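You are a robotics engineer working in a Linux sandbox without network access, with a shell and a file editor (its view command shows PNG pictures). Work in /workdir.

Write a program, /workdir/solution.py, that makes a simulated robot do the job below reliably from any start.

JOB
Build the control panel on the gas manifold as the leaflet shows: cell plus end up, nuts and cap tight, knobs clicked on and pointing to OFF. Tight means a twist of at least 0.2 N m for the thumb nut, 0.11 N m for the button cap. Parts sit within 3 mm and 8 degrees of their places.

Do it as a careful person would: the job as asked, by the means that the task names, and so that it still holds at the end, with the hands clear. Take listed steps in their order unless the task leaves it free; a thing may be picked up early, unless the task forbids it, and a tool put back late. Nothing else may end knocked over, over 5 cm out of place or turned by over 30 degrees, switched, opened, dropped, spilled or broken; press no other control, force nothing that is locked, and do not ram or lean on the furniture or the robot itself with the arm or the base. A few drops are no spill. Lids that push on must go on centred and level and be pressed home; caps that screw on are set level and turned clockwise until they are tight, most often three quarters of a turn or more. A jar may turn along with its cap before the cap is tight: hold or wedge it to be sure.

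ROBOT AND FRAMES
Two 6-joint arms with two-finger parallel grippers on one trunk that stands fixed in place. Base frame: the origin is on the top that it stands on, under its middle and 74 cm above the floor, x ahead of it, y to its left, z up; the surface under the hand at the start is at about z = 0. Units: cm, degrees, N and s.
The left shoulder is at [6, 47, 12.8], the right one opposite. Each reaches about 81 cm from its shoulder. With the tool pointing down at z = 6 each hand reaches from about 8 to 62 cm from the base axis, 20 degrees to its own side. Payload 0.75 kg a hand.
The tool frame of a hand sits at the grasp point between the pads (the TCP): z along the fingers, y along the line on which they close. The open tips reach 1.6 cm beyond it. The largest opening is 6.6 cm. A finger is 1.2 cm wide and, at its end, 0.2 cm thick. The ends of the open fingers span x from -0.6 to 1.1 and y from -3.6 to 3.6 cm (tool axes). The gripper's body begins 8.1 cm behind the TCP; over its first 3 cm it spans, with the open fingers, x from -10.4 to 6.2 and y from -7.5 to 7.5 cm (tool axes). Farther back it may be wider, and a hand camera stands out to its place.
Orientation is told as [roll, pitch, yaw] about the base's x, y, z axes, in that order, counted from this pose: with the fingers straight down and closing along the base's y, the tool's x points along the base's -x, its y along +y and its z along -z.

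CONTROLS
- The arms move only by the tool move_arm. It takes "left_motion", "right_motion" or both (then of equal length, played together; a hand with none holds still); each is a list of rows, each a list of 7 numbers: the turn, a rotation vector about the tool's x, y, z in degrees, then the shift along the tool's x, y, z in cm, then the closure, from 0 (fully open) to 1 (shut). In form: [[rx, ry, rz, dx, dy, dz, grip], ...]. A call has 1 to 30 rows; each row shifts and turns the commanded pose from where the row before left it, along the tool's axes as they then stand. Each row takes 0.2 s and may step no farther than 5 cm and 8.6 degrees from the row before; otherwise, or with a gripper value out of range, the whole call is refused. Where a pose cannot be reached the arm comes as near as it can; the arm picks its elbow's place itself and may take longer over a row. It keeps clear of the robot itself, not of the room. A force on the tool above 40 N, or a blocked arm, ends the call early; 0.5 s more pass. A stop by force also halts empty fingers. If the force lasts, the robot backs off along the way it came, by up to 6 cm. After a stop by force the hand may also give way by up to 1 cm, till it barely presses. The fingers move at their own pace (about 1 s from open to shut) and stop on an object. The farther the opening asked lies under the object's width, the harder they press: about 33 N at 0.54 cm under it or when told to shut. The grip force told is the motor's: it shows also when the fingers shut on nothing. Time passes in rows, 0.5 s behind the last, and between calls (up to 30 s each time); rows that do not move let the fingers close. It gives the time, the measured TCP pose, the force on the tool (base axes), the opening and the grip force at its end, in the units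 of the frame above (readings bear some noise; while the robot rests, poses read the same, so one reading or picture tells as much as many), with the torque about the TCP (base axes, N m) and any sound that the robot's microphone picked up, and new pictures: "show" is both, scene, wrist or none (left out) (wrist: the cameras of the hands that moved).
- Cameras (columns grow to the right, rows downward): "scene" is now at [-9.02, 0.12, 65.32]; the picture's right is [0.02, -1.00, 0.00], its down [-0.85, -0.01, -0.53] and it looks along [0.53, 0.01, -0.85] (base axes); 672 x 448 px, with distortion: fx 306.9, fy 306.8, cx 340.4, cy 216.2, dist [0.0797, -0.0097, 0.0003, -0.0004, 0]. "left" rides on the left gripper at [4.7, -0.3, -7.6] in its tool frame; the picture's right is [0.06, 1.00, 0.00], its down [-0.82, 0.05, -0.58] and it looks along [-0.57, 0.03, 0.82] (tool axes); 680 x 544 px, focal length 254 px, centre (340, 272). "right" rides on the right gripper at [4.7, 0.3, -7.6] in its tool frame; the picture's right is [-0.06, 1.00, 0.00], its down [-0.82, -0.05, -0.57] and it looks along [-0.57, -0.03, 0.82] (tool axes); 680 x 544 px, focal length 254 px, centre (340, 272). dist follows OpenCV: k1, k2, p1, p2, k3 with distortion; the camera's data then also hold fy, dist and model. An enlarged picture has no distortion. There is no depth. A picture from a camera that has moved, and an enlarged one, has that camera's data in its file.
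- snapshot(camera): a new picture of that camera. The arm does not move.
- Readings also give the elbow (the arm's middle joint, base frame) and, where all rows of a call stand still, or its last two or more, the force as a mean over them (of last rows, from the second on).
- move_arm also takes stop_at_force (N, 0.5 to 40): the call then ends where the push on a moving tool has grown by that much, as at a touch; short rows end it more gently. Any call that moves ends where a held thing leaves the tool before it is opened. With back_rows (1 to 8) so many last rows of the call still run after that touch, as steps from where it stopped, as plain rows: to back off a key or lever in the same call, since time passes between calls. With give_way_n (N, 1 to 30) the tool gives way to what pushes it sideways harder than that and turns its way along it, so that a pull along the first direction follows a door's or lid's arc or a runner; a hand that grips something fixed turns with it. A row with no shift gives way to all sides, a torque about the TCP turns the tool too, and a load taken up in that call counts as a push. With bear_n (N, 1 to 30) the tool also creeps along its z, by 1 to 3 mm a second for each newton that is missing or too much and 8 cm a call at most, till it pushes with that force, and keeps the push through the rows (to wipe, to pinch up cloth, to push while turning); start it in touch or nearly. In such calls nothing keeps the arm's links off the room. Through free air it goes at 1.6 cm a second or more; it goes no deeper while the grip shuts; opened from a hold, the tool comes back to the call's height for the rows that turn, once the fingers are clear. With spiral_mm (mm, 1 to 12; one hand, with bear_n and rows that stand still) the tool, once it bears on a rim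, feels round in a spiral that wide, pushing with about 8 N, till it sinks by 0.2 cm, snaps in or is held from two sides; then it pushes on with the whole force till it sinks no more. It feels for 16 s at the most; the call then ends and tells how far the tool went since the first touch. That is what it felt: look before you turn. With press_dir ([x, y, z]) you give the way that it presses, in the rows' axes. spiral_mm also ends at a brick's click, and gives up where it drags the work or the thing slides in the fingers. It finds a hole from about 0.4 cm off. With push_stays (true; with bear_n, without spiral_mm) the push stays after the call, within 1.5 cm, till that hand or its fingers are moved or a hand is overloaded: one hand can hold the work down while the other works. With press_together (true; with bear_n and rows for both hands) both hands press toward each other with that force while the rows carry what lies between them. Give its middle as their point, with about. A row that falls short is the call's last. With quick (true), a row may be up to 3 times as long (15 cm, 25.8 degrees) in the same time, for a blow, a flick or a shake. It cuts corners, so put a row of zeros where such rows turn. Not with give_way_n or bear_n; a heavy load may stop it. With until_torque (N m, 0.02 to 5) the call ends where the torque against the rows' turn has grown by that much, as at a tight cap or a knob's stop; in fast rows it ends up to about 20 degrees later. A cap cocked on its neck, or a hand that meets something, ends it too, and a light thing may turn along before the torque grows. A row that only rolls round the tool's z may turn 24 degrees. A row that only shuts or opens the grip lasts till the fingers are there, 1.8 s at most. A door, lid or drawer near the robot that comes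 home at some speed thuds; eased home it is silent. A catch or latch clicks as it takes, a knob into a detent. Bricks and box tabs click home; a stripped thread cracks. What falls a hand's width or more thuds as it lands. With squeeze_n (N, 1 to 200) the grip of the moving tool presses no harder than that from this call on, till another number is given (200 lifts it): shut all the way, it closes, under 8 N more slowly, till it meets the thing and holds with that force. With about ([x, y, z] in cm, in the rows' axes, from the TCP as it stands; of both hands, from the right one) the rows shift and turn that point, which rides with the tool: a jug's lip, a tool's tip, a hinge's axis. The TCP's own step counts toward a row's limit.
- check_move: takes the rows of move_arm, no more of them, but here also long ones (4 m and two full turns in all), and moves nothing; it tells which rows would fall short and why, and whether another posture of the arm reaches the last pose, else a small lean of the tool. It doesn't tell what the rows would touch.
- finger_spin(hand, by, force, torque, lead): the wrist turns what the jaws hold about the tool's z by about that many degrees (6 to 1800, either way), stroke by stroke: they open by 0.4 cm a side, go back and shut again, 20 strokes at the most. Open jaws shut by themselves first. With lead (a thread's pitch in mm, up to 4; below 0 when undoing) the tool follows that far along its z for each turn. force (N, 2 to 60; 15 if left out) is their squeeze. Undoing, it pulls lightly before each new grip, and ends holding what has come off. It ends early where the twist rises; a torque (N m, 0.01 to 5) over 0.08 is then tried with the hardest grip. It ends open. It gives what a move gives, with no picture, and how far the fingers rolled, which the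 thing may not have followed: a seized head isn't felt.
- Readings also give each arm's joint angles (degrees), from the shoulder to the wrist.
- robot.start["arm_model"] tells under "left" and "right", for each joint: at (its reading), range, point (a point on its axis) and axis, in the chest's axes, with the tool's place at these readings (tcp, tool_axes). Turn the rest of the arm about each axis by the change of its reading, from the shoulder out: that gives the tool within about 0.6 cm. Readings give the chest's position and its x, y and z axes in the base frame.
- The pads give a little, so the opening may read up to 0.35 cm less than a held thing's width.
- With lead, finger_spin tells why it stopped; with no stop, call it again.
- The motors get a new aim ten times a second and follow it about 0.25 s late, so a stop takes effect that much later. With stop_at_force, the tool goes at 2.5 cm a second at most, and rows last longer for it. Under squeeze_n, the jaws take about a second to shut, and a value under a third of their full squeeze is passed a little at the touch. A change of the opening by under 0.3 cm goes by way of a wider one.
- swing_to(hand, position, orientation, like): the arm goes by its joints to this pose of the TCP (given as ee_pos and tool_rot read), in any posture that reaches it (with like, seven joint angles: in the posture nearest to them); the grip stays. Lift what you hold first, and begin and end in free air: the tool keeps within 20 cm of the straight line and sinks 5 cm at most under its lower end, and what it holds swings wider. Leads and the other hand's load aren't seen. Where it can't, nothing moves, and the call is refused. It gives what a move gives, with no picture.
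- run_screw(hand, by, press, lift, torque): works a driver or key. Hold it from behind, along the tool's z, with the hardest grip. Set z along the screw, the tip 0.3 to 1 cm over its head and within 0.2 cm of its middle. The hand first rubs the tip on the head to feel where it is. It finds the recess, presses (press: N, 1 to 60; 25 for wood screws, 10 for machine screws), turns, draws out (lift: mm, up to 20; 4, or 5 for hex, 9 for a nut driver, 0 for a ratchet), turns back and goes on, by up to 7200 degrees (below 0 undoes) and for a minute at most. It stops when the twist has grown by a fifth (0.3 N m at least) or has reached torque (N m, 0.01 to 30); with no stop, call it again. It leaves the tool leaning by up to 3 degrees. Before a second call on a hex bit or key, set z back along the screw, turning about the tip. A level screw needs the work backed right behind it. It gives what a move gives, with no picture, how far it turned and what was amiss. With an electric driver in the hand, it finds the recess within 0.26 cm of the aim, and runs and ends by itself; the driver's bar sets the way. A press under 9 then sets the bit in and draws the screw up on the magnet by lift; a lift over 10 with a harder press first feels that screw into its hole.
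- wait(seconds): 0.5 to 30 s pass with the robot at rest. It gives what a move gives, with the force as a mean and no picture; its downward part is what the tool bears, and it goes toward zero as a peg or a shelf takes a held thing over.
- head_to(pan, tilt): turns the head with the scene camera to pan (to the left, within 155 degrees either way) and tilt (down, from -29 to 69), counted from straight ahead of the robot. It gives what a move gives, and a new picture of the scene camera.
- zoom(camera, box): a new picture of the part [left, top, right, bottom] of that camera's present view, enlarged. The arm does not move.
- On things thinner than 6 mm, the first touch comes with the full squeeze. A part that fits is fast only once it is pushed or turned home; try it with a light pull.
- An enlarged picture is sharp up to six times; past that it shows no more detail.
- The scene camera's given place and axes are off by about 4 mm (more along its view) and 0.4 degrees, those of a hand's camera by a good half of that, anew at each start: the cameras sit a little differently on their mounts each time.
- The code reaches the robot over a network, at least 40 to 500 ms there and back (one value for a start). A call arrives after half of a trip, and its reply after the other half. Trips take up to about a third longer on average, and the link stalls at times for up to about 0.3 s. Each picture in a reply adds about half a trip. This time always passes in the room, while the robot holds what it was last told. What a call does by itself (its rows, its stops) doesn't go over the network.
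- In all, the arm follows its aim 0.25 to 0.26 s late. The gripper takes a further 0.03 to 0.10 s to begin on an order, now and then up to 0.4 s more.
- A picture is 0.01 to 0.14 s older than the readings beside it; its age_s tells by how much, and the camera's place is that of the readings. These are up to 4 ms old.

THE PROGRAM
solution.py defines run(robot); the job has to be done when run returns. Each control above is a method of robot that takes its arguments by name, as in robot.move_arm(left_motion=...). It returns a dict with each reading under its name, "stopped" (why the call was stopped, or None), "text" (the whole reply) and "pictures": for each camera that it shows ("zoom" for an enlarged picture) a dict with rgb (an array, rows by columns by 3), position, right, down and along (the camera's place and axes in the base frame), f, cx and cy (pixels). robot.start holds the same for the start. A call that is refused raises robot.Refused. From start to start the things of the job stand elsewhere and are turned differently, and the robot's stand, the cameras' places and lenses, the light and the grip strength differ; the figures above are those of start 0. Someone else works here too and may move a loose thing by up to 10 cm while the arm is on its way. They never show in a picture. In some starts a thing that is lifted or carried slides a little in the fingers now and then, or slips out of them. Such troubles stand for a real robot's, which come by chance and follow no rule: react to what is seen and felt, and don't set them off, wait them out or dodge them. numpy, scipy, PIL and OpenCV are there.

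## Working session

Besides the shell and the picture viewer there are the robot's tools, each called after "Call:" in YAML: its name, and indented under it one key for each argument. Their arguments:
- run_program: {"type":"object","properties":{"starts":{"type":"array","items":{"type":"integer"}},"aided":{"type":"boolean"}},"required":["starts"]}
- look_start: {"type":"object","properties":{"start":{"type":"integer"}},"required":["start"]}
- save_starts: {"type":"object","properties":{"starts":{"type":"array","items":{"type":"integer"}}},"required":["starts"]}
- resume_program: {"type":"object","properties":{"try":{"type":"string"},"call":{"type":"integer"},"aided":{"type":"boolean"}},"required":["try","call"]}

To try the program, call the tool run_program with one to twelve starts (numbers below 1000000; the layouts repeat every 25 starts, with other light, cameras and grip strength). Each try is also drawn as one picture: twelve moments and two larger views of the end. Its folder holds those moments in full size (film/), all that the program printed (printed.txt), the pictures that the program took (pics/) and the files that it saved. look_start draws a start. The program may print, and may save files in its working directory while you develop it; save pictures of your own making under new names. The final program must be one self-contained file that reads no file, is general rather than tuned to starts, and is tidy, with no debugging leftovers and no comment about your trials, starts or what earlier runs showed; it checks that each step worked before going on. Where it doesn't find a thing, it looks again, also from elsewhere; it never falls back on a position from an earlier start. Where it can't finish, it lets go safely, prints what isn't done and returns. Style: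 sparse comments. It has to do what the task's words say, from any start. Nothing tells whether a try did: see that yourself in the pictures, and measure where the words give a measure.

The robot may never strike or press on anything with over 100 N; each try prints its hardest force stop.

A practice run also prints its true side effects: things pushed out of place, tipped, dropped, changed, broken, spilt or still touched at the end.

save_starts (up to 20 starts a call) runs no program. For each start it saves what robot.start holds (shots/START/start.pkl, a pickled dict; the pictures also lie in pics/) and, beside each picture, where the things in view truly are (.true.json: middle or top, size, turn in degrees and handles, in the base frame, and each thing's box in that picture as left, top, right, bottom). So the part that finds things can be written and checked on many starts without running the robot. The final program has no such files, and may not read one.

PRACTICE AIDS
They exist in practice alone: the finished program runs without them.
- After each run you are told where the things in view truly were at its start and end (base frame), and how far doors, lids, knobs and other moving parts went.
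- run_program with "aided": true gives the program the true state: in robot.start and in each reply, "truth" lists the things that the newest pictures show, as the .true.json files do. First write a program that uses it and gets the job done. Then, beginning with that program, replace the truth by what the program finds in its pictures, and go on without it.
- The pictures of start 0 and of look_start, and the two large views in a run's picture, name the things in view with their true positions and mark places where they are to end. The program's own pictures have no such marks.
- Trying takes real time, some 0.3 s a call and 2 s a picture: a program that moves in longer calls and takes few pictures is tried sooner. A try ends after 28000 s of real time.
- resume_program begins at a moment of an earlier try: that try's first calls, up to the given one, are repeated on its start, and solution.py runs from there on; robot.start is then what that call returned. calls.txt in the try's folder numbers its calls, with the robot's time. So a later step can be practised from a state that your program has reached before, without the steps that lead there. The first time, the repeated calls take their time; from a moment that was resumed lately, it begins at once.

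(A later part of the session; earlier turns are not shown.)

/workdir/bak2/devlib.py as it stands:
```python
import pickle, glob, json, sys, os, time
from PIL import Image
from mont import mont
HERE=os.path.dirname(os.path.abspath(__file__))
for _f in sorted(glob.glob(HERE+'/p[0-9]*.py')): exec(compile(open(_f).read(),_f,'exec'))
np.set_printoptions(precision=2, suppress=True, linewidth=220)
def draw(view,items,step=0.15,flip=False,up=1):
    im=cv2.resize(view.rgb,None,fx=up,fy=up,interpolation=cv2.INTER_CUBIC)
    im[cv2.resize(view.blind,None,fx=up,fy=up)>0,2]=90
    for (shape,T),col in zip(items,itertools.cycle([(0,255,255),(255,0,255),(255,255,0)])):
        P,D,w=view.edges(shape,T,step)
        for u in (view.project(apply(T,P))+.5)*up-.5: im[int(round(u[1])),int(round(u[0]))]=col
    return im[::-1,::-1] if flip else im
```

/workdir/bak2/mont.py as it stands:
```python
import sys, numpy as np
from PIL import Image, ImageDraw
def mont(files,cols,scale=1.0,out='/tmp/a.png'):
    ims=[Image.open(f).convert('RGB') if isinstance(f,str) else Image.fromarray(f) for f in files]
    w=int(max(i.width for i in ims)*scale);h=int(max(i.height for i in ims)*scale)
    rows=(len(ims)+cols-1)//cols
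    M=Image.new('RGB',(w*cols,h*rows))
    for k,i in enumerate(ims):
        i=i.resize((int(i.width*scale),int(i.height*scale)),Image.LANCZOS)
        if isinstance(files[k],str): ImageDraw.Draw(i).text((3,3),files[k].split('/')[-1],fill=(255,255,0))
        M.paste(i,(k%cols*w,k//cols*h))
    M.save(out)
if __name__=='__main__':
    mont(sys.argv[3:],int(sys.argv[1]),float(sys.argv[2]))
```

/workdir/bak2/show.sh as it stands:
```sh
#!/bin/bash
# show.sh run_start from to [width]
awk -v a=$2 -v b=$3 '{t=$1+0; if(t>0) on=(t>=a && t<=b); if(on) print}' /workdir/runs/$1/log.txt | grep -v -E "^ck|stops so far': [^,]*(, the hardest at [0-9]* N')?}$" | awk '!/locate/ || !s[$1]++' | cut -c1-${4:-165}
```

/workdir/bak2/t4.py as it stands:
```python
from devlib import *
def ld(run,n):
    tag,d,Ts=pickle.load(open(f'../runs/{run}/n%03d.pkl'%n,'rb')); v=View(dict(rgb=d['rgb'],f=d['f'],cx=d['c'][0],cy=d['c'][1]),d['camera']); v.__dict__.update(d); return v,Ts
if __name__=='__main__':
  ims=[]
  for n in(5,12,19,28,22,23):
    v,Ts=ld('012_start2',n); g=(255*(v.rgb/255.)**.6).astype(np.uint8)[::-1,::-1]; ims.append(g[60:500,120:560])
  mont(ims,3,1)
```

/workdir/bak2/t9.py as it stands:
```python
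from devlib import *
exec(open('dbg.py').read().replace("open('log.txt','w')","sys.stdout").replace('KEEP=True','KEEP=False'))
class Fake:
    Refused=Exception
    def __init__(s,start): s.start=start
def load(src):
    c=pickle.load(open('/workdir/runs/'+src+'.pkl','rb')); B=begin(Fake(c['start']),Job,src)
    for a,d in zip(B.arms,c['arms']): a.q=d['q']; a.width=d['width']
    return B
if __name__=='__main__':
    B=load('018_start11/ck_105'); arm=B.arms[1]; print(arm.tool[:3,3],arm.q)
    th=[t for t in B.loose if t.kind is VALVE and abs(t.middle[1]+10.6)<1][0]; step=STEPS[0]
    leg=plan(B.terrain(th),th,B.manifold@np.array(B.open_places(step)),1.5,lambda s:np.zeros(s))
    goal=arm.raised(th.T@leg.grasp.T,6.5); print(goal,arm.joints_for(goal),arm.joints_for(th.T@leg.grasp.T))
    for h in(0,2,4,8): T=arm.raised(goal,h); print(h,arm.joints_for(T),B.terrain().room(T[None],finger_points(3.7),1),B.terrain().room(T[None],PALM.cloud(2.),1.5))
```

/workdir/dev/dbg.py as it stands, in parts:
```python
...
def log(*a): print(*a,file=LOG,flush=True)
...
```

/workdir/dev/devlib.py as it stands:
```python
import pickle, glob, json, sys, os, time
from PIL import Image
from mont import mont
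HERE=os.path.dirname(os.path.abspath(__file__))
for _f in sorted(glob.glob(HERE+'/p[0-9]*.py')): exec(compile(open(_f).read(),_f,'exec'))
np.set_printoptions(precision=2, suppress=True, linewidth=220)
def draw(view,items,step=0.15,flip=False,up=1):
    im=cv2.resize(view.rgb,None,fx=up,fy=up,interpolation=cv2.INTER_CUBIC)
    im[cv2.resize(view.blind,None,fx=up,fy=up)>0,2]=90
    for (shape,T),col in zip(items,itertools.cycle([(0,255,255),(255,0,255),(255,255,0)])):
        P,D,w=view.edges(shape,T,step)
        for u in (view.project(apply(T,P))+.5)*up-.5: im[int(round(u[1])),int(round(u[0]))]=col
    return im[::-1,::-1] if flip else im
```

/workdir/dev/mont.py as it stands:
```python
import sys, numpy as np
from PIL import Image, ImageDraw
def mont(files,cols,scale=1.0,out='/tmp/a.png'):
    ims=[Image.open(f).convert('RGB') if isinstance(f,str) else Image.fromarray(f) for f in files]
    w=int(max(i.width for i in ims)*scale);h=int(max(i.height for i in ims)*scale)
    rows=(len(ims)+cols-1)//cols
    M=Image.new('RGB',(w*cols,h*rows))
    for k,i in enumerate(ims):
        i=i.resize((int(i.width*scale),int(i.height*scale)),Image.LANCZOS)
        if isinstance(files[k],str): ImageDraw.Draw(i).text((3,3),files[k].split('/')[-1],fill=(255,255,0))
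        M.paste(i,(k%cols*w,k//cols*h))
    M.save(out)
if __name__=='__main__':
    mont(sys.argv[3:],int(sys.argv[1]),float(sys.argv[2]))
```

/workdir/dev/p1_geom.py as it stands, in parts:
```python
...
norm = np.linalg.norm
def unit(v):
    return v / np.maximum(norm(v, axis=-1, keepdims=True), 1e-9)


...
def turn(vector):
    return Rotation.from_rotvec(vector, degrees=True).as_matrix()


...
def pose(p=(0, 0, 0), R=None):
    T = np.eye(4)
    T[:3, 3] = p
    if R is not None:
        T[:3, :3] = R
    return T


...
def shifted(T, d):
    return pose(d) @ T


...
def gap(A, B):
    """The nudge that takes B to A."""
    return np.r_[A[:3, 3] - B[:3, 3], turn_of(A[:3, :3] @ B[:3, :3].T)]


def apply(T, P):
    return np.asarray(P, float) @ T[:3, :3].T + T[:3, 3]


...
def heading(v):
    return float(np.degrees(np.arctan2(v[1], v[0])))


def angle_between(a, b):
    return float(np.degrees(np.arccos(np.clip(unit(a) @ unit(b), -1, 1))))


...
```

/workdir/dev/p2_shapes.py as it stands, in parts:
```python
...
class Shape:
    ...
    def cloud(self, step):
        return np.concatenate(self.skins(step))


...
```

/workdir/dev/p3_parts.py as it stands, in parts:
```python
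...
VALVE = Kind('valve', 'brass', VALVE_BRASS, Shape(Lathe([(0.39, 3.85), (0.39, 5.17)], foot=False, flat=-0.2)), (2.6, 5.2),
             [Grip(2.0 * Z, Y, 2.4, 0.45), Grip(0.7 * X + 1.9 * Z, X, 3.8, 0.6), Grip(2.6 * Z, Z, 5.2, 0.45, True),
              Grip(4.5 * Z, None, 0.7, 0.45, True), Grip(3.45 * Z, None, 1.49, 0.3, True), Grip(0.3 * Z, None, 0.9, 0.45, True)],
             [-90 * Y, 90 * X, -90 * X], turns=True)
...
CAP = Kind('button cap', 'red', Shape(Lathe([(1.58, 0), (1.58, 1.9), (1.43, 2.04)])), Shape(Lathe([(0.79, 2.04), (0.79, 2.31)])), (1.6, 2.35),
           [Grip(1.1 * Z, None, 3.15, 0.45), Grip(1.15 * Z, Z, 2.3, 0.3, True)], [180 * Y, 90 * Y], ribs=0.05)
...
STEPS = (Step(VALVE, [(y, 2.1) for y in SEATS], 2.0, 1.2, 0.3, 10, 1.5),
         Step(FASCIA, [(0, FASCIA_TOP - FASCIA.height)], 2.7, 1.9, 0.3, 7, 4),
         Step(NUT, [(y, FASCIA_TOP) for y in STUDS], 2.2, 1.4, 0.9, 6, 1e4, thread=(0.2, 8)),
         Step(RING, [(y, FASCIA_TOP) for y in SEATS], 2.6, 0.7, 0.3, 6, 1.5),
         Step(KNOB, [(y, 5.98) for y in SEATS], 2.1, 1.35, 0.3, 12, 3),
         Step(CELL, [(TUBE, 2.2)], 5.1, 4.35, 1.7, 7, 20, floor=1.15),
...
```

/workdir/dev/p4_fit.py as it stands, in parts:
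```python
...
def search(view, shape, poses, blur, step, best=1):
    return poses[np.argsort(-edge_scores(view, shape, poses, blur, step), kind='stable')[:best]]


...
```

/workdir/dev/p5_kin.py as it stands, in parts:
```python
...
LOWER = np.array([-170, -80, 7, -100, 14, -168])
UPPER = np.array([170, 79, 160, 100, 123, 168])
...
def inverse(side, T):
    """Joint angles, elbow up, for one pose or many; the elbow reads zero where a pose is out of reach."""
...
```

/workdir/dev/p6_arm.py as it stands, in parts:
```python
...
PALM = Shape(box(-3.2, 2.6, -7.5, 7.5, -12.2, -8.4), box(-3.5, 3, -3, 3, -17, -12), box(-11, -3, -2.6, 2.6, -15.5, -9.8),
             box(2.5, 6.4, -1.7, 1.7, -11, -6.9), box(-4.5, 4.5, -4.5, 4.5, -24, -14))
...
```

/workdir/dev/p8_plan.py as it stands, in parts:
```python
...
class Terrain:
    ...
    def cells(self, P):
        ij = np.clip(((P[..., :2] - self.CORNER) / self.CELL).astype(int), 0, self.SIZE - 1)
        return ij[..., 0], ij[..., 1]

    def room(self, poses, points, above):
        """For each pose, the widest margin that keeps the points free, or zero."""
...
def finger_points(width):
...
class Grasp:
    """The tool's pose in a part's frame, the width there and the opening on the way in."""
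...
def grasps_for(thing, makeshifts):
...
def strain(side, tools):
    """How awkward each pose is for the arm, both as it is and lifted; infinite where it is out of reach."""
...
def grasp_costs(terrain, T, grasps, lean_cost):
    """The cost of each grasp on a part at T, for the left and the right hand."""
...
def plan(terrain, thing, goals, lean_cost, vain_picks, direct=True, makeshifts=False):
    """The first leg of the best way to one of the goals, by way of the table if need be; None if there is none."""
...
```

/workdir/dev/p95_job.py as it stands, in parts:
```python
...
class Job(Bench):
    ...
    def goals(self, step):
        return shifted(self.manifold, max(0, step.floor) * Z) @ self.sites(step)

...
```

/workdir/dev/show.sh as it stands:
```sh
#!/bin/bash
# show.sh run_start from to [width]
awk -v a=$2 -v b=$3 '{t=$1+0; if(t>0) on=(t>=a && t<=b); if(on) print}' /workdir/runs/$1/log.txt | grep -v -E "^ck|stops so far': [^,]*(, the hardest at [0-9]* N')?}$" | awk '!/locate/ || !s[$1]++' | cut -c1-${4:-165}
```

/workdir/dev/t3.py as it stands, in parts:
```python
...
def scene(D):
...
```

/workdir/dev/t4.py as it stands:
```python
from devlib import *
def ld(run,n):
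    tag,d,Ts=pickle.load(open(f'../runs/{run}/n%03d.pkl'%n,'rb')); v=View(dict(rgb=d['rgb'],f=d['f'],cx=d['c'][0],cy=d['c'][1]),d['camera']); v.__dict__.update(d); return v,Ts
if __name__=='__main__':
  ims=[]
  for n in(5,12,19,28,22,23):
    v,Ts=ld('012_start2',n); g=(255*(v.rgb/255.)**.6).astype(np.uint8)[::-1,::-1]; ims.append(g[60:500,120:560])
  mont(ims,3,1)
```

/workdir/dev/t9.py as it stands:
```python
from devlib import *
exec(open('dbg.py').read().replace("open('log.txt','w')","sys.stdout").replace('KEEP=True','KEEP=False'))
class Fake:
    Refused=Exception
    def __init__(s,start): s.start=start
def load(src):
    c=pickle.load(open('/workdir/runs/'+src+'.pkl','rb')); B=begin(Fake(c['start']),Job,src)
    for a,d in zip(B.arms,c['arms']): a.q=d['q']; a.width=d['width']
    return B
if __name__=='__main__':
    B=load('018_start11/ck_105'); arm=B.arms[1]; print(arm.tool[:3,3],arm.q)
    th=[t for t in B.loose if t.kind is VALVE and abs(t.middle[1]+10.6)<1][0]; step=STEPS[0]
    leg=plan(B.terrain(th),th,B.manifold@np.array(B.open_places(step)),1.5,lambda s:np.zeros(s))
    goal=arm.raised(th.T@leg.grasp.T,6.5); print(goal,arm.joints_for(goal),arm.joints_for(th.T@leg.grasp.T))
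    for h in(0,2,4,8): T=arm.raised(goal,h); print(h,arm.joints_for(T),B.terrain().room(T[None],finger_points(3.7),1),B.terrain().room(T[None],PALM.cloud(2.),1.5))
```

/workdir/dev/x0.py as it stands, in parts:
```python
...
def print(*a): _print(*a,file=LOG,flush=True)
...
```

View /tmp/a.png

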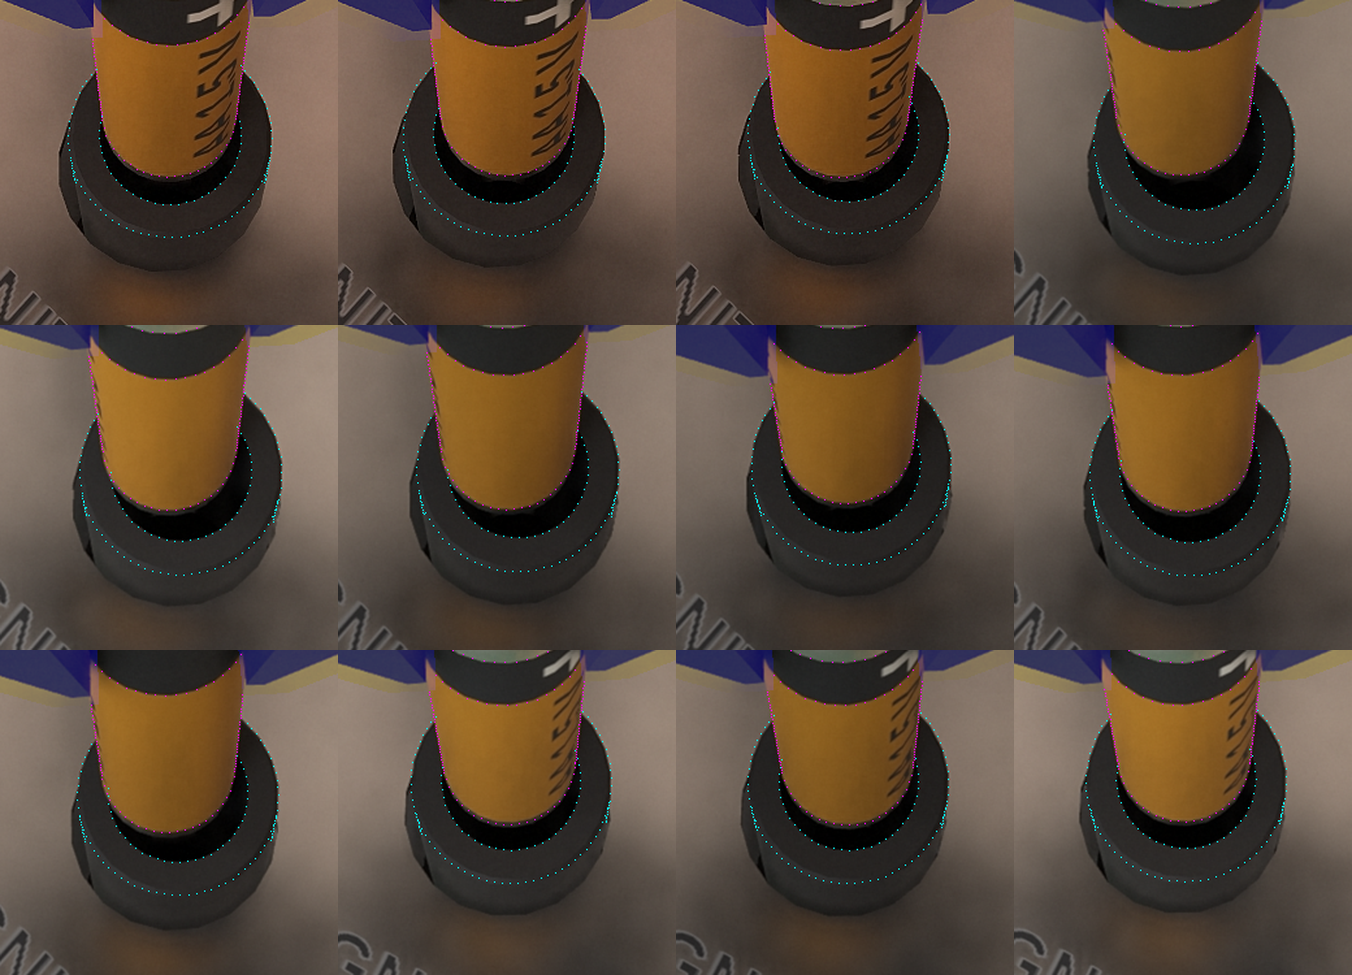

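```bash
cd /workdir/dev && for s in 36 25; do echo == $s; awk '/PLAN knob/{on=1} /PLAN cell/{on=0} on' ../runs/025_start$s/log.txt | grep -E "PLAN|hover|lowered|relaxed|heard|TROUBLE" | sed -e 's/call [0-9]* move_arm {} //' | tr -s ' ' | cut -c1-120 | tail -n +9 | head -48; done
```

```text
== 36
1162.2 lowered [-0.02 -0.01 0. -0.31 0.21 0. ] [ 0.1 -1.7 13.2] 11
1164.2 relaxed 0.01 [-0.08 0.1 0.04 0.73 0.52 0.07] [-0.5 0.5 -7. ]
1168.3 PLAN knob left [58.11 38.04 1.3 ] 1.0 -> None cost 0.1 width 3.5 lean 0
1203.3 hover [-0.08 0.03 -0.55 -0.24 -0.1 0.2 ] [ 1. -0.9 0.6]
 {'heard': 'snap'}
1218.5 lowered [-0.15 -0.13 -0.14 0.62 0.36 -0.27] [-3.3 2.1 14.5] 11
1221.1 relaxed 0.02 [-0.32 0.03 0.05 2.34 0.76 0.21] [ 1. -1. -10.8]
 {'heard': 'pop'}
1225.4 TROUBLE the knob has come unclicked
1257.2 PLAN knob left [35.68 11.97 7.38] 1.0 -> None cost 0.1 width 3.5 lean 4
 call 796 move_arm {'squeeze_n': 200} {'heard': 'snap'}
1278.6 lowered [-0.02 -0.05 0.23 1.53 3.42 0.01] [-0.3 0.7 14.8] 2
1283.1 lowered [ 0.06 -0.19 0.01 0.22 2.38 -0.1 ] [-2.5 2.3 21.3] 4
1285.8 relaxed 0.04 [-0.05 -0.09 0.08 0.99 3.98 -0.53] [-0.2 -0.1 -9.3]
1290.2 PLAN knob left [43.56 19.99 1.3 ] 1.0 -> None cost 0.5 width 3.5 lean 7
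1327.4 hover [ 0.13 0.01 -0.85 0.36 -0.05 0.27] [ 3.8 -7. 0.8]
 {'heard': 'snap'}
1348.8 lowered [ 0.03 -0.05 0. -1.18 -0.22 -0.3 ] [-1.8 0.3 13.2] 17
 {'heard': 'pop'}
1351.8 relaxed 0.0 [-0.07 0.01 0.39 -0.72 -0.21 -0.1 ] [-1.4 2.7 -2.2]
1360.8 hover [ 0.21 0.15 -0.86 0.19 -0.43 0.34] [ 4.1 -6.7 1.2]
 {'heard': 'snap'}
1385.7 lowered [-0.03 -0.11 -0.01 -1.46 -1.21 -0.6 ] [-0.1 -0.4 14.5] 21
 {'heard': 'pop'}
1388.6 relaxed 0.0 [-0.08 -0.01 0.43 -0.81 -1.93 -0.31] [ 0.3 0.9 -3.9]
1400.8 hover [ 0.16 0.16 -0.97 0.16 0.12 0.43] [ 3.9 -7.4 1.1]
 {'heard': 'snap'}
1425.6 lowered [-0.01 -0.06 0.01 -1.32 -1.56 -0.37] [ 0.2 -2. 13.5] 20
 {'heard': 'pop'}
1428.5 relaxed 0.02 [-0.1 -0.01 0.19 -0.84 -1.89 -0.27] [ 1.3 -1.4 -2.7]
1430.4 TROUBLE the knob does not go in
1443.1 lowered [ 0.03 -0.29 0.16 -0.32 -0.63 0.27] [-1.3 1.6 7.8] 4
1457.5 PLAN knob right [21.47 -0.01 1.3 ] 1.0 -> None cost 0.1 width 3.5 lean 0
1490.7 hover [-0.26 -0.14 -0.19 -0.89 0.62 -0.69] [3.7 5.7 0.7]
1507.0 lowered [ 0.22 0.13 1.15 2.28 -1.86 0.21] [ 1.7 3. 12.9] 14
1516.7 lowered [ 0.33 0.86 0.93 3.93 -3.33 0.23] [ 2.2 7.5 19.5] 9
1519.1 relaxed inf [ 0.26 0.42 1.07 -17.06 -1.24 0.34] [-1. -0.3 3.6]
1529.0 hover [-0.22 0.09 0.12 0.28 0.4 -0.41] [-0.2 0. 0.8]
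 {'heard': 'snap'}
1541.1 lowered [-0.1 -0.01 -0.01 0.22 0.25 0.07] [-2.9 -6.1 13. ] 10
1542.9 relaxed -0.0 [-0.09 -0.06 0.01 -1.44 0.37 1.4 ] [-2.5 -4.5 5. ]
== 25
1089.1 lowered [-0.03 -0.03 -0.1 -0.36 -0.12 -0.01] [ 1.8 -1.4 13.2] 10
1091.3 relaxed 0.01 [-0.04 0.11 0.02 1.35 -0.89 0.42] [ 3.7 -4.1 7.5]
1095.5 PLAN knob left [46.27 33.21 1.3 ] 1.0 -> None cost 0.4 width 3.5 lean 8
 {'stopped': 'stopped in row 11 (left hand): the held thing left the tool; the commanded pose is now the measured one', 
1123.5 TROUBLE stopped in row 11 (left hand): the held thing left the tool; the commanded pose is now the measured one
1155.3 PLAN knob right [28.43 -3.08 1.3 ] 1.0 -> None cost 0.1 width 3.5 lean 0
1188.8 hover [ 0.11 -0.03 -0.25 0.59 -0.61 0.77] [5.1 5.7 0.9]
1206.5 lowered [ 0.15 0.16 1.03 0.68 -1.31 0.26] [ 0.9 1.9 15. ] 14
1212.7 lowered [ 0.34 0.42 0.95 1.5 -2.06 0.15] [ 1.9 2.4 20.3] 5
1215.4 relaxed 1.0 [ 0.09 0.12 1.01 -4.44 4.18 -0.37] [ 0.9 -0.3 1.2]
1225.4 hover [ 0.06 -0.06 -0.4 -0.41 -0.18 -0.29] [-0.2 0.7 1.4]
1233.8 lowered [-0.01 0.07 1.09 0.35 0.11 0.03] [-0.6 0.3 12.3] 7
1240.0 lowered [ 0.17 0.32 1.05 1.6 -0.73 0.12] [ 1.1 0.4 19.8] 5
1242.7 relaxed 1.09 [ 0.04 0.15 1.11 -1.01 1.17 -0.2 ] [1.8 1.2 2.9]
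1252.6 hover [ 0.02 0. -0.51 -0.11 0.05 0.06] [-0.3 0.3 1.6]
1261.0 lowered [0.05 0.13 1.1 0.46 0.04 0.04] [-2.6 -1.6 13.7] 6
1267.2 lowered [ 0.29 0.38 1.1 1.66 -0.92 0.17] [-1.1 -1. 20. ] 5
1270.2 relaxed 1.11 [0.06 0.24 1.12 0.89 0.16 0.21] [-2.1 -2.7 -0.2]
1271.9 TROUBLE the knob does not go in
1283.5 lowered [ 0. 0.01 0.05 -0.08 0.16 -0.21] [ 0.3 -0.2 6.7] 3
1297.6 PLAN knob left [28.42 -3.09 1.3 ] 1.0 -> None cost 0.3 width 3.5 lean 8
1326.1 hover [-0.03 -0.11 0.06 -0.32 -0.09 -0.23] [ 4.9 -6.6 1.5]
 {'heard': 'snap'}
1343.8 lowered [ 0.04 -0.14 -0.05 -1.39 -0.49 0.23] [ 1.4 -1.7 13.1] 14
1345.8 relaxed -0.05 [ 0.02 -0.09 -0.05 0.24 0.19 0.17] [ 3.1 -3.4 9.9]
1350.2 PLAN knob left [34.7 26.44 1.3 ] 1.0 -> None cost 2.2 width 3.5 lean 22
1373.9 hover [ 0.07 0.05 -0.09 0.26 -0.22 0.56] [ 4.1 -6.2 0.5]
 {'heard': 'snap'}
1389.2 lowered [ 0.1 -0.13 0. -1.03 -0.61 0.16] [-1.3 1.6 12.6] 13
1391.2 relaxed 0.01 [ 0.06 -0.08 0.02 0.54 1.01 -0.11] [ 0.4 -0.9 5.5]
```

```bash
cd /workdir/dev && ./show.sh 025_start30 1125 1220 130 | grep -v look;  ./show.sh 025_start33 1146 1240 130 | grep -v look
```

```text
1135.5     grip [ 0.07 -0.09 -0.16] 3.44 30.0 [-2.3  0.4  2.4]
1136.9 #135 hand 0.95 [-0.05  0.03 -0.02  0.07  0.37 -0.65] 3.44
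1142.4 #136 hand 0.92 [ 0.01 -0.01 -0.    0.1  -0.36 -0.24] 3.44
1142.4 #137 site 0.62 [ 0.06 -0.19  0.1   0.1  -0.22 -0.34]
1146.7 #138 hand 0.91 [-0.   -0.    0.   -0.13 -0.19 -0.16] 3.4
1146.7     hover [ 0.03 -0.03 -0.08 -0.02 -0.19  0.19] [ 3.7 -6.   1.1]
1164.6     lowered [ 0.09 -0.39  1.21 -2.71 -1.53 -0.51] [ 2.8 -4.  13.6] 16
1164.6 #139 hand 0.92 [ 0.04 -0.   -0.02  0.15  1.44 -0.53] 3.44
1178.9     lowered [ 0.41 -0.71  0.16 -3.93 -1.91 -0.24] [ 3.8 -5.8 20.3] 13
1178.9 #140 hand 0.95 [ 0.8  -0.   -0.8   0.89 35.27  2.39] 3.4
1178.9     inserted knob [-0.05  0.14  0.75 27.02 15.07 -2.41] []
1183.2     relaxed inf [-0.09  0.26  0.89 27.32 15.57 -2.41] [-1.5  3.8 -4.1]
1187.7 #141 hand 0.98 [-0.04  0.    0.04 -1.19 -1.45 -1.16] 3.4
1187.7 #142 site 0.87 [-0.11  0.05  0.05 -0.14 -0.05 -0.14]
1193.4 #143 hand 0.96 [-0.   -0.    0.    0.17 -0.03  0.09] 3.4
1193.4     hover [ 0.04  0.06 -0.37  0.13 -0.55  0.43] [ 1.1 -0.3  1.1]
       call 778 move_arm {} {'heard': 'snap'}
1211.1     lowered [ 0.17 -0.28 -0.   -1.26 -0.55 -0.22] [-4.7  9.1 14.7] 16
1211.1 #144 hand 0.93 [ 0.07  0.   -0.08  2.82  2.69  2.68] 3.4
1211.1     inserted knob [ 0.12 -0.18  0.    1.    0.93 -4.1 ] ['snap']
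1213.7     relaxed 0.0 [ 0.12 -0.11 -0.    1.24  1.32 -4.1 ] [ 1.3 -0.3  2.2]
1218.2 #145 site 0.81 [-0.08  0.05  0.05 -0.09 -0.12 -0.08]
1218.2 #146 fitted knob 0.88 [ 0.02 -0.02  0.04 -0.03  0.45  4.38]
1218.2     PLAN knob left [14.78 26.4   1.3 ] 1.0 -> None cost 3.8 width 3.5 lean 30
1159.0     grip [ 0.   -0.   -0.17] 3.45 28.1 [-0.7 -0.2  2.6]
1160.4 #145 hand 0.92 [0.02 0.02 0.04 1.03 0.96 1.34] 3.45
1168.3 #146 hand 0.92 [-0.    0.    0.02 -0.43 -0.58 -0.33] 3.45
1168.3 #147 site 0.71 [ 0.05 -0.2   0.01 -0.05 -0.33  0.01]
1172.8 #148 hand 0.92 [-0.01  0.    0.01  0.   -0.23  0.15] 3.45
1172.8     hover [-0.   -0.05 -0.45  0.2   0.    0.41] [ 4.  -5.1 -0.2]
1187.7     lowered [ 0.17 -0.24  1.34 -1.86 -1.6  -0.27] [ 0.1 -1.6 13.8] 14
1187.7 #149 hand 0.94 [ 0.01  0.   -0.01  0.    0.35  0.08] 3.45
1198.3     lowered [ 0.26 -0.9   1.   -3.84 -2.9  -0.54] [ 2.7 -5.1 20.7] 10
1198.3 #150 hand 0.94 [ 0.43  0.06 -0.4   1.02 20.61  6.64] 3.45
1198.3     inserted knob [ 0.16 -0.34  1.16 16.77  0.75 -6.18] []
1202.5     relaxed inf [ 0.12 -0.27  1.5  16.95  0.87 -6.5 ] [ 1.5 -1.1  2.4]
1206.5 #151 hand 0.96 [-0.01  0.    0.01  0.29  0.19  0.28] 3.45
1206.5 #152 site 0.84 [ 0.02  0.04  0.1  -0.51  0.05 -0.19]
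1212.1 #153 hand 0.96 [ 0.01 -0.   -0.02 -1.07  0.2  -0.95] 3.43
1212.1     hover [-0.02 -0.05 -0.32 -0.35 -0.31 -1.18] [-0.3 -0.8  2.2]
       call 795 move_arm {} {'heard': 'snap'}
1229.0     lowered [ 0.1  -0.19 -0.03 -0.59 -0.68  0.58] [-4.6  9.5 15.6] 15
1229.0 #154 hand 0.92 [ 0.09  0.   -0.11  3.79  2.74  3.29] 3.43
1229.0     inserted knob [ 0.05 -0.06 -0.02  1.69  0.55 -4.52] ['snap']
1231.5     relaxed -0.02 [ 0.    0.06 -0.02  2.19  0.71 -4.39] [-0.1  0.   2.2]
1236.4 #155 site 0.74 [-0.05 -0.06  0.12 -0.12 -0.04  0.07]
1236.4 #156 fitted knob 0.92 [ 0.09  0.12 -0.01 -0.06 -0.04  3.48]
```

```bash
cd /workdir/dev && cat > t25.py <<'EOF'
import pickle,glob,re,sys,numpy as np
np.set_printoptions(precision=2,suppress=True,linewidth=200)
def vec(s): return np.array([float(x) for x in s.split()])
R=[]
for d in [d for r in sys.argv[1:] for d in sorted(glob.glob('../runs/%s_start*'%r))]:
    L=open(d+'/log.txt').read().split('\n')
    for i,l in enumerate(L):
        if ' PLAN ' in l: kind=l.split()[2]
        if ' hover ' in l:
            low=[x for x in L[i+1:i+5] if 'lowered' in x]
            if not low: continue
            n=int(re.search(r'#(\d+)',L[i-1])[1]); q=pickle.load(open(d+'/n%03d.pkl'%n,'rb'))[1]['q']
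            m=re.search(r'lowered \[(.*?)\] \[(.*?)\] (\d+)',low[0]); a=vec(m[1])
            R.append((kind,q[2],np.linalg.norm(a[:2]),np.linalg.norm(a[3:5]),a[2],int(m[3]),np.linalg.norm(vec(m[2])[:2]),q[4]))
home=dict(valve=.3,fascia=.3,thumb=.9,dial=.3,knob=.3,cell=1.7,button=.75)
for lo,hi in((0,20),(20,25),(25,30),(30,35),(35,42),(42,50),(50,70),(70,100),(100,170)):
    r=[x for x in R if lo<=x[1]<hi and x[0]!='cell']
    if r:
        a=np.array([x[1:] for x in r]); print(lo,hi,len(r),'fail',[x[0][:3] for x in r if x[4]>home[x[0]]],'xy',np.percentile(a[:,1],[50,90]),'tilt',np.percentile(a[:,2],[50,90]),'steps',np.percentile(a[:,4],[50,90]),'side',np.percentile(a[:,5],[50,90]))
EOF
python3 t25.py 023 025
```

```text
0 20 4 fail ['val'] xy [0.09 0.3 ] tilt [1.93 2.42] steps [15.5 20. ] side [3.13 3.79]
20 25 17 fail ['val', 'kno', 'kno'] xy [0.14 0.31] tilt [1.39 2.43] steps [17. 20.] side [2.51 4.54]
25 30 31 fail ['kno', 'kno', 'val', 'val', 'val', 'val', 'val', 'val', 'val'] xy [0.12 0.65] tilt [0.96 3.53] steps [14. 19.] side [2.64 4.41]
30 35 39 fail ['val', 'val', 'kno', 'val', 'kno'] xy [0.1  0.16] tilt [0.65 1.84] steps [13.  16.2] side [1.63 3.36]
35 42 45 fail ['fas', 'fas', 'val', 'kno', 'kno', 'fas', 'fas', 'kno'] xy [0.07 0.14] tilt [0.55 1.18] steps [12. 14.] side [1.17 2.35]
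42 50 50 fail ['val', 'fas', 'kno', 'kno', 'val', 'dia', 'kno', 'fas', 'val', 'val'] xy [0.06 0.14] tilt [0.35 0.81] steps [10.5 13. ] side [1.23 2.43]
50 70 109 fail ['thu', 'kno', 'fas', 'kno', 'val', 'kno', 'kno', 'dia', 'dia', 'kno', 'kno', 'val', 'kno', 'kno', 'val'] xy [0.06 0.14] tilt [0.41 0.9 ] steps [10. 12.] side [1.41 2.81]
70 100 99 fail ['thu', 'thu', 'thu', 'thu', 'thu', 'thu', 'thu', 'thu', 'thu', 'thu', 'thu', 'thu', 'thu', 'thu', 'thu', 'thu'] xy [0.05 0.13] tilt [0.37 0.91] steps [ 8. 12.] side [1.84 3.95]
100 170 3 fail ['thu'] xy [0.06 0.09] tilt [0.48 0.55] steps [7.  8.6] side [4.6  5.45]
```

```bash
cd /workdir/dev && cat > t26.py <<'EOF'
from t4 import *
import re
def vec(s): return np.array([float(x) for x in s.split()])
home=dict(valve=.3,fascia=.3,thumb=.9,dial=.3,knob=.3,cell=1.7,button=.75); R={}
for d in [d for r in sys.argv[1:] for d in sorted(glob.glob('../runs/%s_start*'%r))]:
    run=d.split('/')[-1]; L=open(d+'/log.txt').read().split('\n')
    for i,l in enumerate(L):
        if ' PLAN ' in l: kind=l.split()[2]
        if ' hover ' in l:
            nxt=[x for x in L[i+1:i+6] if ' hand ' in x]; low=[x for x in L[i+1:i+5] if 'lowered' in x]
            if not low or not nxt: continue
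            P=lambda x:pickle.load(open(d+'/n%03d.pkl'%int(re.search(r'#(\d+)',x)[1]),'rb'))
            seen=P(L[i-2])[2][0]; _,w,(load,)=P(nxt[0]); _,h,(load0,)=P(L[i-1]); _,_,(load1,)=P(L[i-3])
            g=gap(w['tool']@load,seen); g0=gap(w['tool']@load0,seen); ax=unit(w['tool'][:2,0]); A=np.array([ax,[ax[1],-ax[0]]])
            R.setdefault((kind,bool(g[2]<home[kind])),[]).append([*A@g[:2],g[2],*A@g0[:2],*gap(load0,load1)[:3],h['q'][2]])
for k in sorted(R):
    a=np.array(R[k]); print(k,len(a),'median',np.median(a,0),'sd',a.std(0)[[0,1,3,4]])
    if not k[1] and k[0] in('thumb','valve','knob'): print('    ',' '.join('(%.2f %.2f z%.1f e%.0f)'%(r[3],r[4],r[2],r[-1]) for r in a))
EOF
python3 t26.py 023 025 | tr -s ' '
```

```text
('button', True) 21 median [-0.01 0. 0.26 0.01 -0. 0. -0. -0. 65.78] sd [0.05 0.08 0.06 0.08]
('cell', False) 30 median [-0.07 -0. 4.32 -0.09 0.01 0.05 0. 0.01 61.67] sd [0.08 0.07 0.07 0.07]
('cell', True) 20 median [ 0.06 0. 0.97 0.09 0.01 0.05 0.01 0.01 61.84] sd [0.04 0.04 0.05 0.04]
('dial', False) 3 median [ 0.04 0.07 0.54 0.04 0.07 0. 0. 0. 65.54] sd [0.05 0.01 0.05 0.01]
('dial', True) 91 median [-0.02 -0.02 -0.05 -0.02 -0.02 -0. 0. 0. 45.04] sd [0.07 0.06 0.07 0.06]
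('fascia', False) 7 median [ 0.02 -0.1 1.48 -0.02 -0.1 -0.02 -0. 0. 41.25] sd [0.08 0.14 0.07 0.14]
('fascia', True) 18 median [ 0.01 -0.06 -0.02 -0.01 -0.06 -0.01 -0. 0.01 39.88] sd [0.08 0.08 0.06 0.08]
('knob', False) 21 median [-0.12 0.05 1.22 -0.15 0.05 -0. 0. 0. 45.04] sd [0.33 0.18 0.32 0.18]
 (0.08 0.05 z1.2 e70) (-0.26 0.06 z1.1 e53) (-1.51 0.47 z1.2 e29) (-0.29 0.23 z1.4 e26) (-0.09 -0.12 z1.2 e45) (-0.24 0.24 z3.4 e51) (-0.22 -0.28 z1.2 e24) (0.07 0.26 z1.4 e46) (0.05 -0.10 z1.2 e64) (-0.28 0.03 z1.1 e37) (-0.11 0.07 z1.1 e54) (-0.19 0.05 z1.1 e58) (-0.10 -0.02 z1.2 e47) (-0.15 -0.07 z1.2 e64) (-0.31 -0.14 z1.2 e22) (-0.32 0.07 z1.4 e34) (0.01 -0.09 z1.2 e60) (-0.15 -0.19 z1.3 e41) (-0.13 -0.27 z1.2 e35) (0.12 0.06 z0.3 e33) (0.02 0.07 z1.1 e41)
('knob', True) 88 median [ 0.03 -0.01 -0.01 -0.03 -0.01 0. 0. -0. 48.04] sd [0.08 0.07 0.09 0.06]
('thumb', False) 18 median [ 0.01 -0.04 1.48 0.02 -0.04 -0. 0. 0.01 77.12] sd [0.12 0.07 0.11 0.07]
 (-0.06 -0.07 z1.5 e92) (0.00 -0.13 z1.3 e84) (0.24 -0.11 z1.5 e83) (-0.02 -0.14 z1.5 e62) (0.04 -0.17 z1.5 e74) (0.05 -0.11 z1.6 e77) (-0.13 -0.04 z1.5 e94) (0.04 -0.03 z1.4 e75) (-0.05 -0.01 z1.4 e78) (0.09 -0.08 z1.5 e75) (-0.03 -0.05 z1.4 e75) (-0.02 0.00 z1.5 e101) (-0.14 0.00 z1.6 e77) (0.01 -0.05 z1.1 e77) (0.13 0.09 z1.5 e76) (0.19 0.06 z1.5 e92) (0.19 0.03 z1.6 e98) (0.15 0.10 z1.5 e76)
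('thumb', True) 32 median [ 0.05 0.04 0.55 0.02 0.04 0. 0. 0.01 76.19] sd [0.16 2.03 0.16 2.03]
('valve', False) 20 median [ 0.01 0. 0.65 0.03 0.01 0.01 -0. 0.01 32.16] sd [0.15 0.35 0.14 0.36]
 (-0.02 0.02 z0.6 e24) (-0.09 0.08 z0.6 e46) (0.10 0.00 z0.7 e55) (-0.00 0.07 z0.7 e28) (0.10 -0.07 z0.7 e18) (-0.12 0.07 z0.6 e27) (0.17 -0.16 z0.6 e29) (0.03 0.02 z0.6 e36) (-0.01 0.07 z0.6 e49) (-0.06 0.12 z0.6 e31) (-0.02 -0.01 z0.5 e63) (-0.01 -0.00 z0.5 e33) (0.09 -0.03 z0.5 e34) (0.45 -0.58 z0.8 e27) (0.28 -0.86 z0.8 e26) (0.26 -1.19 z0.8 e27) (0.18 0.26 z0.9 e51) (-0.14 0.02 z0.8 e48) (0.03 0.31 z0.9 e45) (0.12 -0.03 z0.7 e29)
('valve', True) 78 median [-0.01 -0.01 -0.08 0.01 -0.02 0.01 0. 0. 52.56] sd [0.06 0.04 0.05 0.04]
```

```bash
cd /workdir/dev && grep -E "LOOSE" ../runs/025_start29/log.txt | grep -o "('cap'[^)]*)" | uniq | tr '\n' ' '; grep -h -E "PLAN button" ../runs/020_start4/log.txt | head -2; cat > t19.py <<'EOF'
from t9 import *
import re
run='025_start29'; cks=sorted(int(re.findall(r'ck_(\d+)',f)[0]) for f in glob.glob(f'../runs/{run}/ck_*')); B=load(run+'/ck_%d'%cks[-1])
th=[t for t in B.loose if t.kind is CAP][0]; print(th.T[:3,3],th.studied,[ (T[:2,3],round(heading(T[:,0]))) for s,T in B.furniture],B.manifold[:2,3])
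t=time.time(); leg=plan(B.terrain(th),th,B.goals(STEPS[-1]),1e4,[]); print(time.time()-t)
if leg:
    T=th.T@leg.grasp.T; print(leg.cost,leg.hand,leg.grasp.width,leg.stop,angle_between(T[:3,2],-Z),heading(T[:3,2]),heading(T[:3,0]),inverse('right',T))
terrain=B.terrain(th); G=grasps_for(th,True)
tools=th.T@np.array([g.T for g in G]); lean=np.degrees(np.arccos(-tools[:,2,2]))
for i,g in enumerate(G):
    if lean[i]<70 and abs(tools[i,2,1])<.6:
        s=strain('right',tools[i][None])[0]
        q=inverse('right',tools[i])
        if (q>LOWER).all() and (q<UPPER).all():
            a,b=terrain.room(tools[i][None],finger_points(g.opening),.15),terrain.room(tools[i][None],PALM.cloud(2.),.5)
            if b[0]>0: print(g.width,'lean %.0f toward %.0f'%(lean[i],heading(tools[i,:3,2])),'cam',round(heading(tools[i,:3,0])),q.round(),s.round(1),a,b)
EOF
python3 t19.py | head -50
```

```text
('cap', 64, -29, 1.8) ('cap', 65, -29, 1.8) [ 64.64 -29.03  -0.43] True [(array([56.12, -4.02]), 2), (array([ 63.72, -43.95]), -1), (array([ 31.54, -30.4 ]), 0), (array([ 49.88, -27.33]), 2)] [40.09  0.04]
0.10595703125
3.15 lean 46 toward -4 cam 175 [ 24.  49.  77. -60.  23.  79.] 0.5 [0.] [1.4]
3.15 lean 39 toward -4 cam 175 [ 23.  50.  70. -36.  29.  54.] 0.1 [0.] [0.4]
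3.15 lean 39 toward 10 cam -169 [ 19.  48.  74. -16.  20.  21.] 0.6 [0.] [0.8]
3.15 lean 31 toward 10 cam 11 [  19.   51.   66.   -8.   33. -166.] inf [0.] [0.4]
```

```bash
cd /workdir/dev && sed -i 's/^terrain=B.terrain(th); G=/th.T=shifted(th.T,-th.floor*Z); terrain=B.terrain(th); G=/; s/if b\[0\]>0: print/if a[0]>0 or b[0]>0: print/' t19.py && python3 t19.py | head -40; python3 - <<'EOF'
import json,glob
for s in (4,16,8):
  for f in sorted(glob.glob('/workdir/shots/%d/pics/*scene.true.json'%s)):
    print(s,[(t['name'],t['centre'],t['size'],t['yaw']) for t in json.load(open(f))['things'] if 'cap' in t['name'] or 'carton' in t['name'] or 'leaflet' in t['name']])
EOF
ls ../runs/025_start29/n*.jpg | tail -3
```

```text
[ 64.64 -29.03  -0.43] True [(array([56.12, -4.02]), 2), (array([ 63.72, -43.95]), -1), (array([ 31.54, -30.4 ]), 0), (array([ 49.88, -27.33]), 2)] [40.09  0.04]
0.10793495178222656
3.15 lean 46 toward -4 cam 175 [ 24.  49.  76. -59.  23.  77.] 0.5 [0.] [1.4]
3.15 lean 39 toward -4 cam 175 [ 23.  50.  70. -35.  29.  54.] 0.1 [0.] [0.8]
3.15 lean 39 toward 10 cam -169 [ 19.  48.  74. -15.  21.  21.] 0.6 [0.] [0.8]
3.15 lean 39 toward -4 cam -5 [  23.   50.   70.  -35.   29. -126.] 0.3 [0.] [0.8]
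3.15 lean 31 toward 10 cam 11 [  19.   50.   66.   -8.   34. -167.] inf [0.] [0.4]
3.15 lean 39 toward 10 cam 11 [  19.   48.   74.  -15.   21. -159.] inf [0.] [1.4]
4 []
16 []
8 []
../runs/025_start29/n179.jpg
../runs/025_start29/n180.jpg
../runs/025_start29/n181.jpg
```

```bash
cd /workdir/dev && grep locate ../runs/025_start29/log.txt | tail -3 | cut -c1-120; cat >> t19.py <<'EOF'
print('---')
for i,g in enumerate(G):
    if 30<lean[i]<50 and abs(heading(tools[i,:3,2])-3)<12 and g.width>3:
        P=apply(tools[i],finger_points(g.opening)); H=terrain.maps[0][terrain.cells(P)]; bad=P[:,2]-.15<H
        print(round(lean[i]),round(heading(tools[i,:3,2])),round(heading(tools[i,:3,0])),bad.sum(),P[bad][:3].round(1).tolist(),H[bad][:3],'low',P[:,2].min().round(2))
EOF
python3 t19.py | sed -n '/---/,$p'; cd ../runs/025_start29; python3 /workdir/dev/mont.py 3 0.7 $(grep locate log.txt | tail -3 | grep -o "#[0-9]*" | sed 's/#/n/; s/$/.jpg/')
```

```text
1399.3 #171 locate button cap 1.84 [ 64.62 -29.03   0.75] [0.   0.02 1.  ] -0.46
1399.3 #172 locate button cap 1.84 [ 64.62 -29.03   0.75] [0.   0.02 1.  ] -0.46
1399.3 #173 locate button cap 1.84 [ 64.62 -29.03   0.75] [0.   0.02 1.  ] -0.46
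---
46 -4 175 22 [[62.2, -25.2, 1.9], [63.7, -25.0, 4.5], [63.2, -24.9, 4.0]] [ 9.29 12.04 11.01] low 0.27
39 -4 175 23 [[63.8, -32.6, 3.8], [62.3, -25.2, 2.2], [64.2, -25.0, 4.7]] [12.2   9.29 12.73] low 0.31
31 -4 175 28 [[64.2, -32.7, 3.9], [62.5, -25.2, 2.5], [64.6, -25.0, 4.7]] [12.2   9.64 13.42] low 0.35
46 10 -169 13 [[64.4, -32.8, 3.8], [64.0, -32.9, 3.3], [64.1, -33.2, 4.5]] [12.2 12.2 12.2] low 0.27
39 10 -169 19 [[64.8, -32.7, 3.9], [64.3, -32.8, 3.5], [63.8, -32.9, 3.0]] [12.2 12.2 12.2] low 0.3
31 10 -169 26 [[65.1, -32.6, 3.9], [64.6, -32.7, 3.6], [64.0, -32.9, 3.2]] [12.2 12.2 12.2] low 0.35
31 -4 -5 25 [[62.5, -25.2, 2.6], [64.2, -32.7, 3.9], [61.9, -24.8, 3.1]] [ 9.64 12.2   8.95] low 0.62
39 -4 -5 22 [[62.4, -25.2, 2.2], [63.9, -32.6, 3.9], [61.7, -24.8, 2.7]] [ 9.29 12.2   8.6 ] low 0.63
46 -4 -5 20 [[62.3, -25.2, 1.9], [61.5, -24.8, 2.2], [62.0, -24.8, 2.8]] [9.29 8.26 9.29] low 0.65
31 10 11 24 [[64.1, -32.8, 3.3], [64.6, -32.7, 3.6], [65.2, -32.6, 3.9]] [12.2 12.2 12.2] low 0.61
39 10 11 18 [[63.8, -32.9, 3.1], [64.3, -32.8, 3.5], [64.8, -32.7, 3.9]] [12.2 12.2 12.2] low 0.62
46 10 11 12 [[64.0, -32.8, 3.3], [64.5, -32.8, 3.8], [64.1, -33.2, 4.5]] [12.2 12.2 12.2] low 0.64
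```

View /tmp/a.png

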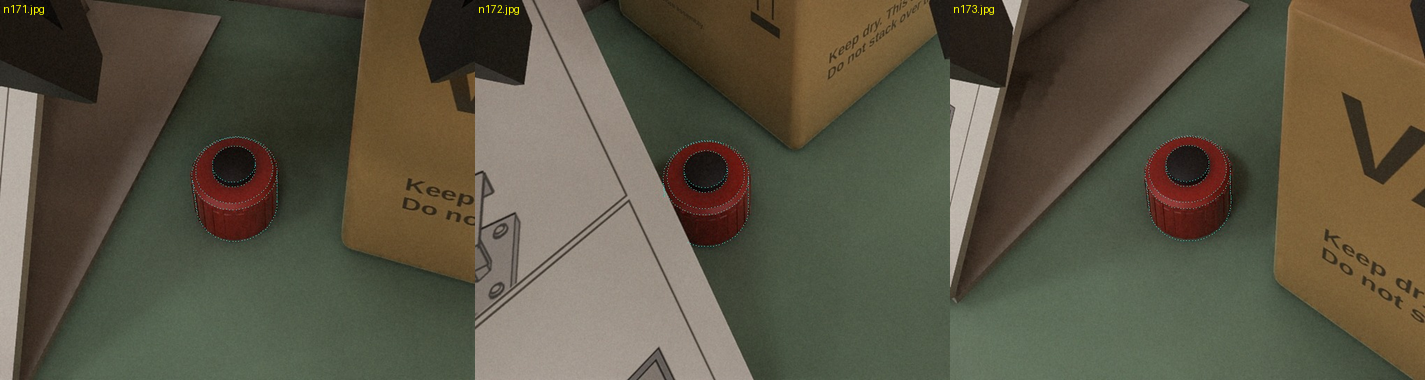

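```bash
cd /workdir/dev && cat > t27.py <<'EOF'
from t9 import *
import re
for run,kind in(('025_start29',CAP),('023_start16',VALVE)):
    cks=sorted(int(re.findall(r'ck_(\d+)',f)[0]) for f in glob.glob(f'../runs/{run}/ck_*')); B=load(run+'/ck_%d'%cks[-1])
    th=[t for t in B.loose if t.kind is kind][0]; th.T=shifted(th.T,-th.floor*Z); terrain=B.terrain(th)
    for extra in (1.3,0.9,0.6):
        found=[]
        for grip in kind.grips:
            lines = turn(np.outer(np.arange(0, 360, 5), Z)) @ Y if grip.axis is None else (grip.axis, -grip.axis)
            for y in lines:
                for z in turn(np.outer(np.arange(0, 360, 3.75), y)) @ (X if grip.axis is Z else -Z):
                    x = np.cross(y, z); g=Grasp(pose(grip.centre - (1.6 - grip.depth) * z , np.c_[x, y, z]), grip.width, True); g.opening=g.width+extra; found.append(g)
        t=time.time(); c=grasp_costs(terrain,th.T,found,.5)[1]; ok=np.argsort(c)[:min(4,np.isfinite(c).sum())]
        print(run,extra,len(found),np.isfinite(c).sum(),'%.1fs'%(time.time()-t),[(found[i].width,round(angle_between((th.T@found[i].T)[:3,2],-Z)),round(heading((th.T@found[i].T)[:3,2])),round(heading((th.T@found[i].T)[:3,0])),round(float(c[i]),1)) for i in ok])
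EOF
python3 t27.py
```

```text
025_start29 1.3 7104 0 0.1s []
025_start29 0.9 7104 0 0.1s []
025_start29 0.6 7104 0 0.1s []
023_start16 1.3 21312 16 0.1s [(0.7, 42, 13, -167, 2.4), (0.7, 49, 8, -172, 2.7), (0.7, 46, 4, 3, 2.8), (0.7, 46, 8, -172, 2.8)]
023_start16 0.9 21312 16 0.1s [(0.7, 42, 13, -167, 2.0), (0.7, 46, 13, -167, 2.6), (0.7, 49, 8, -172, 2.7), (0.7, 46, 4, 3, 2.8)]
023_start16 0.6 21312 16 0.1s [(0.7, 42, 13, -167, 2.0), (0.7, 49, 8, -172, 2.3), (0.7, 46, 8, -172, 2.4), (0.7, 46, 13, -167, 2.6)]
```

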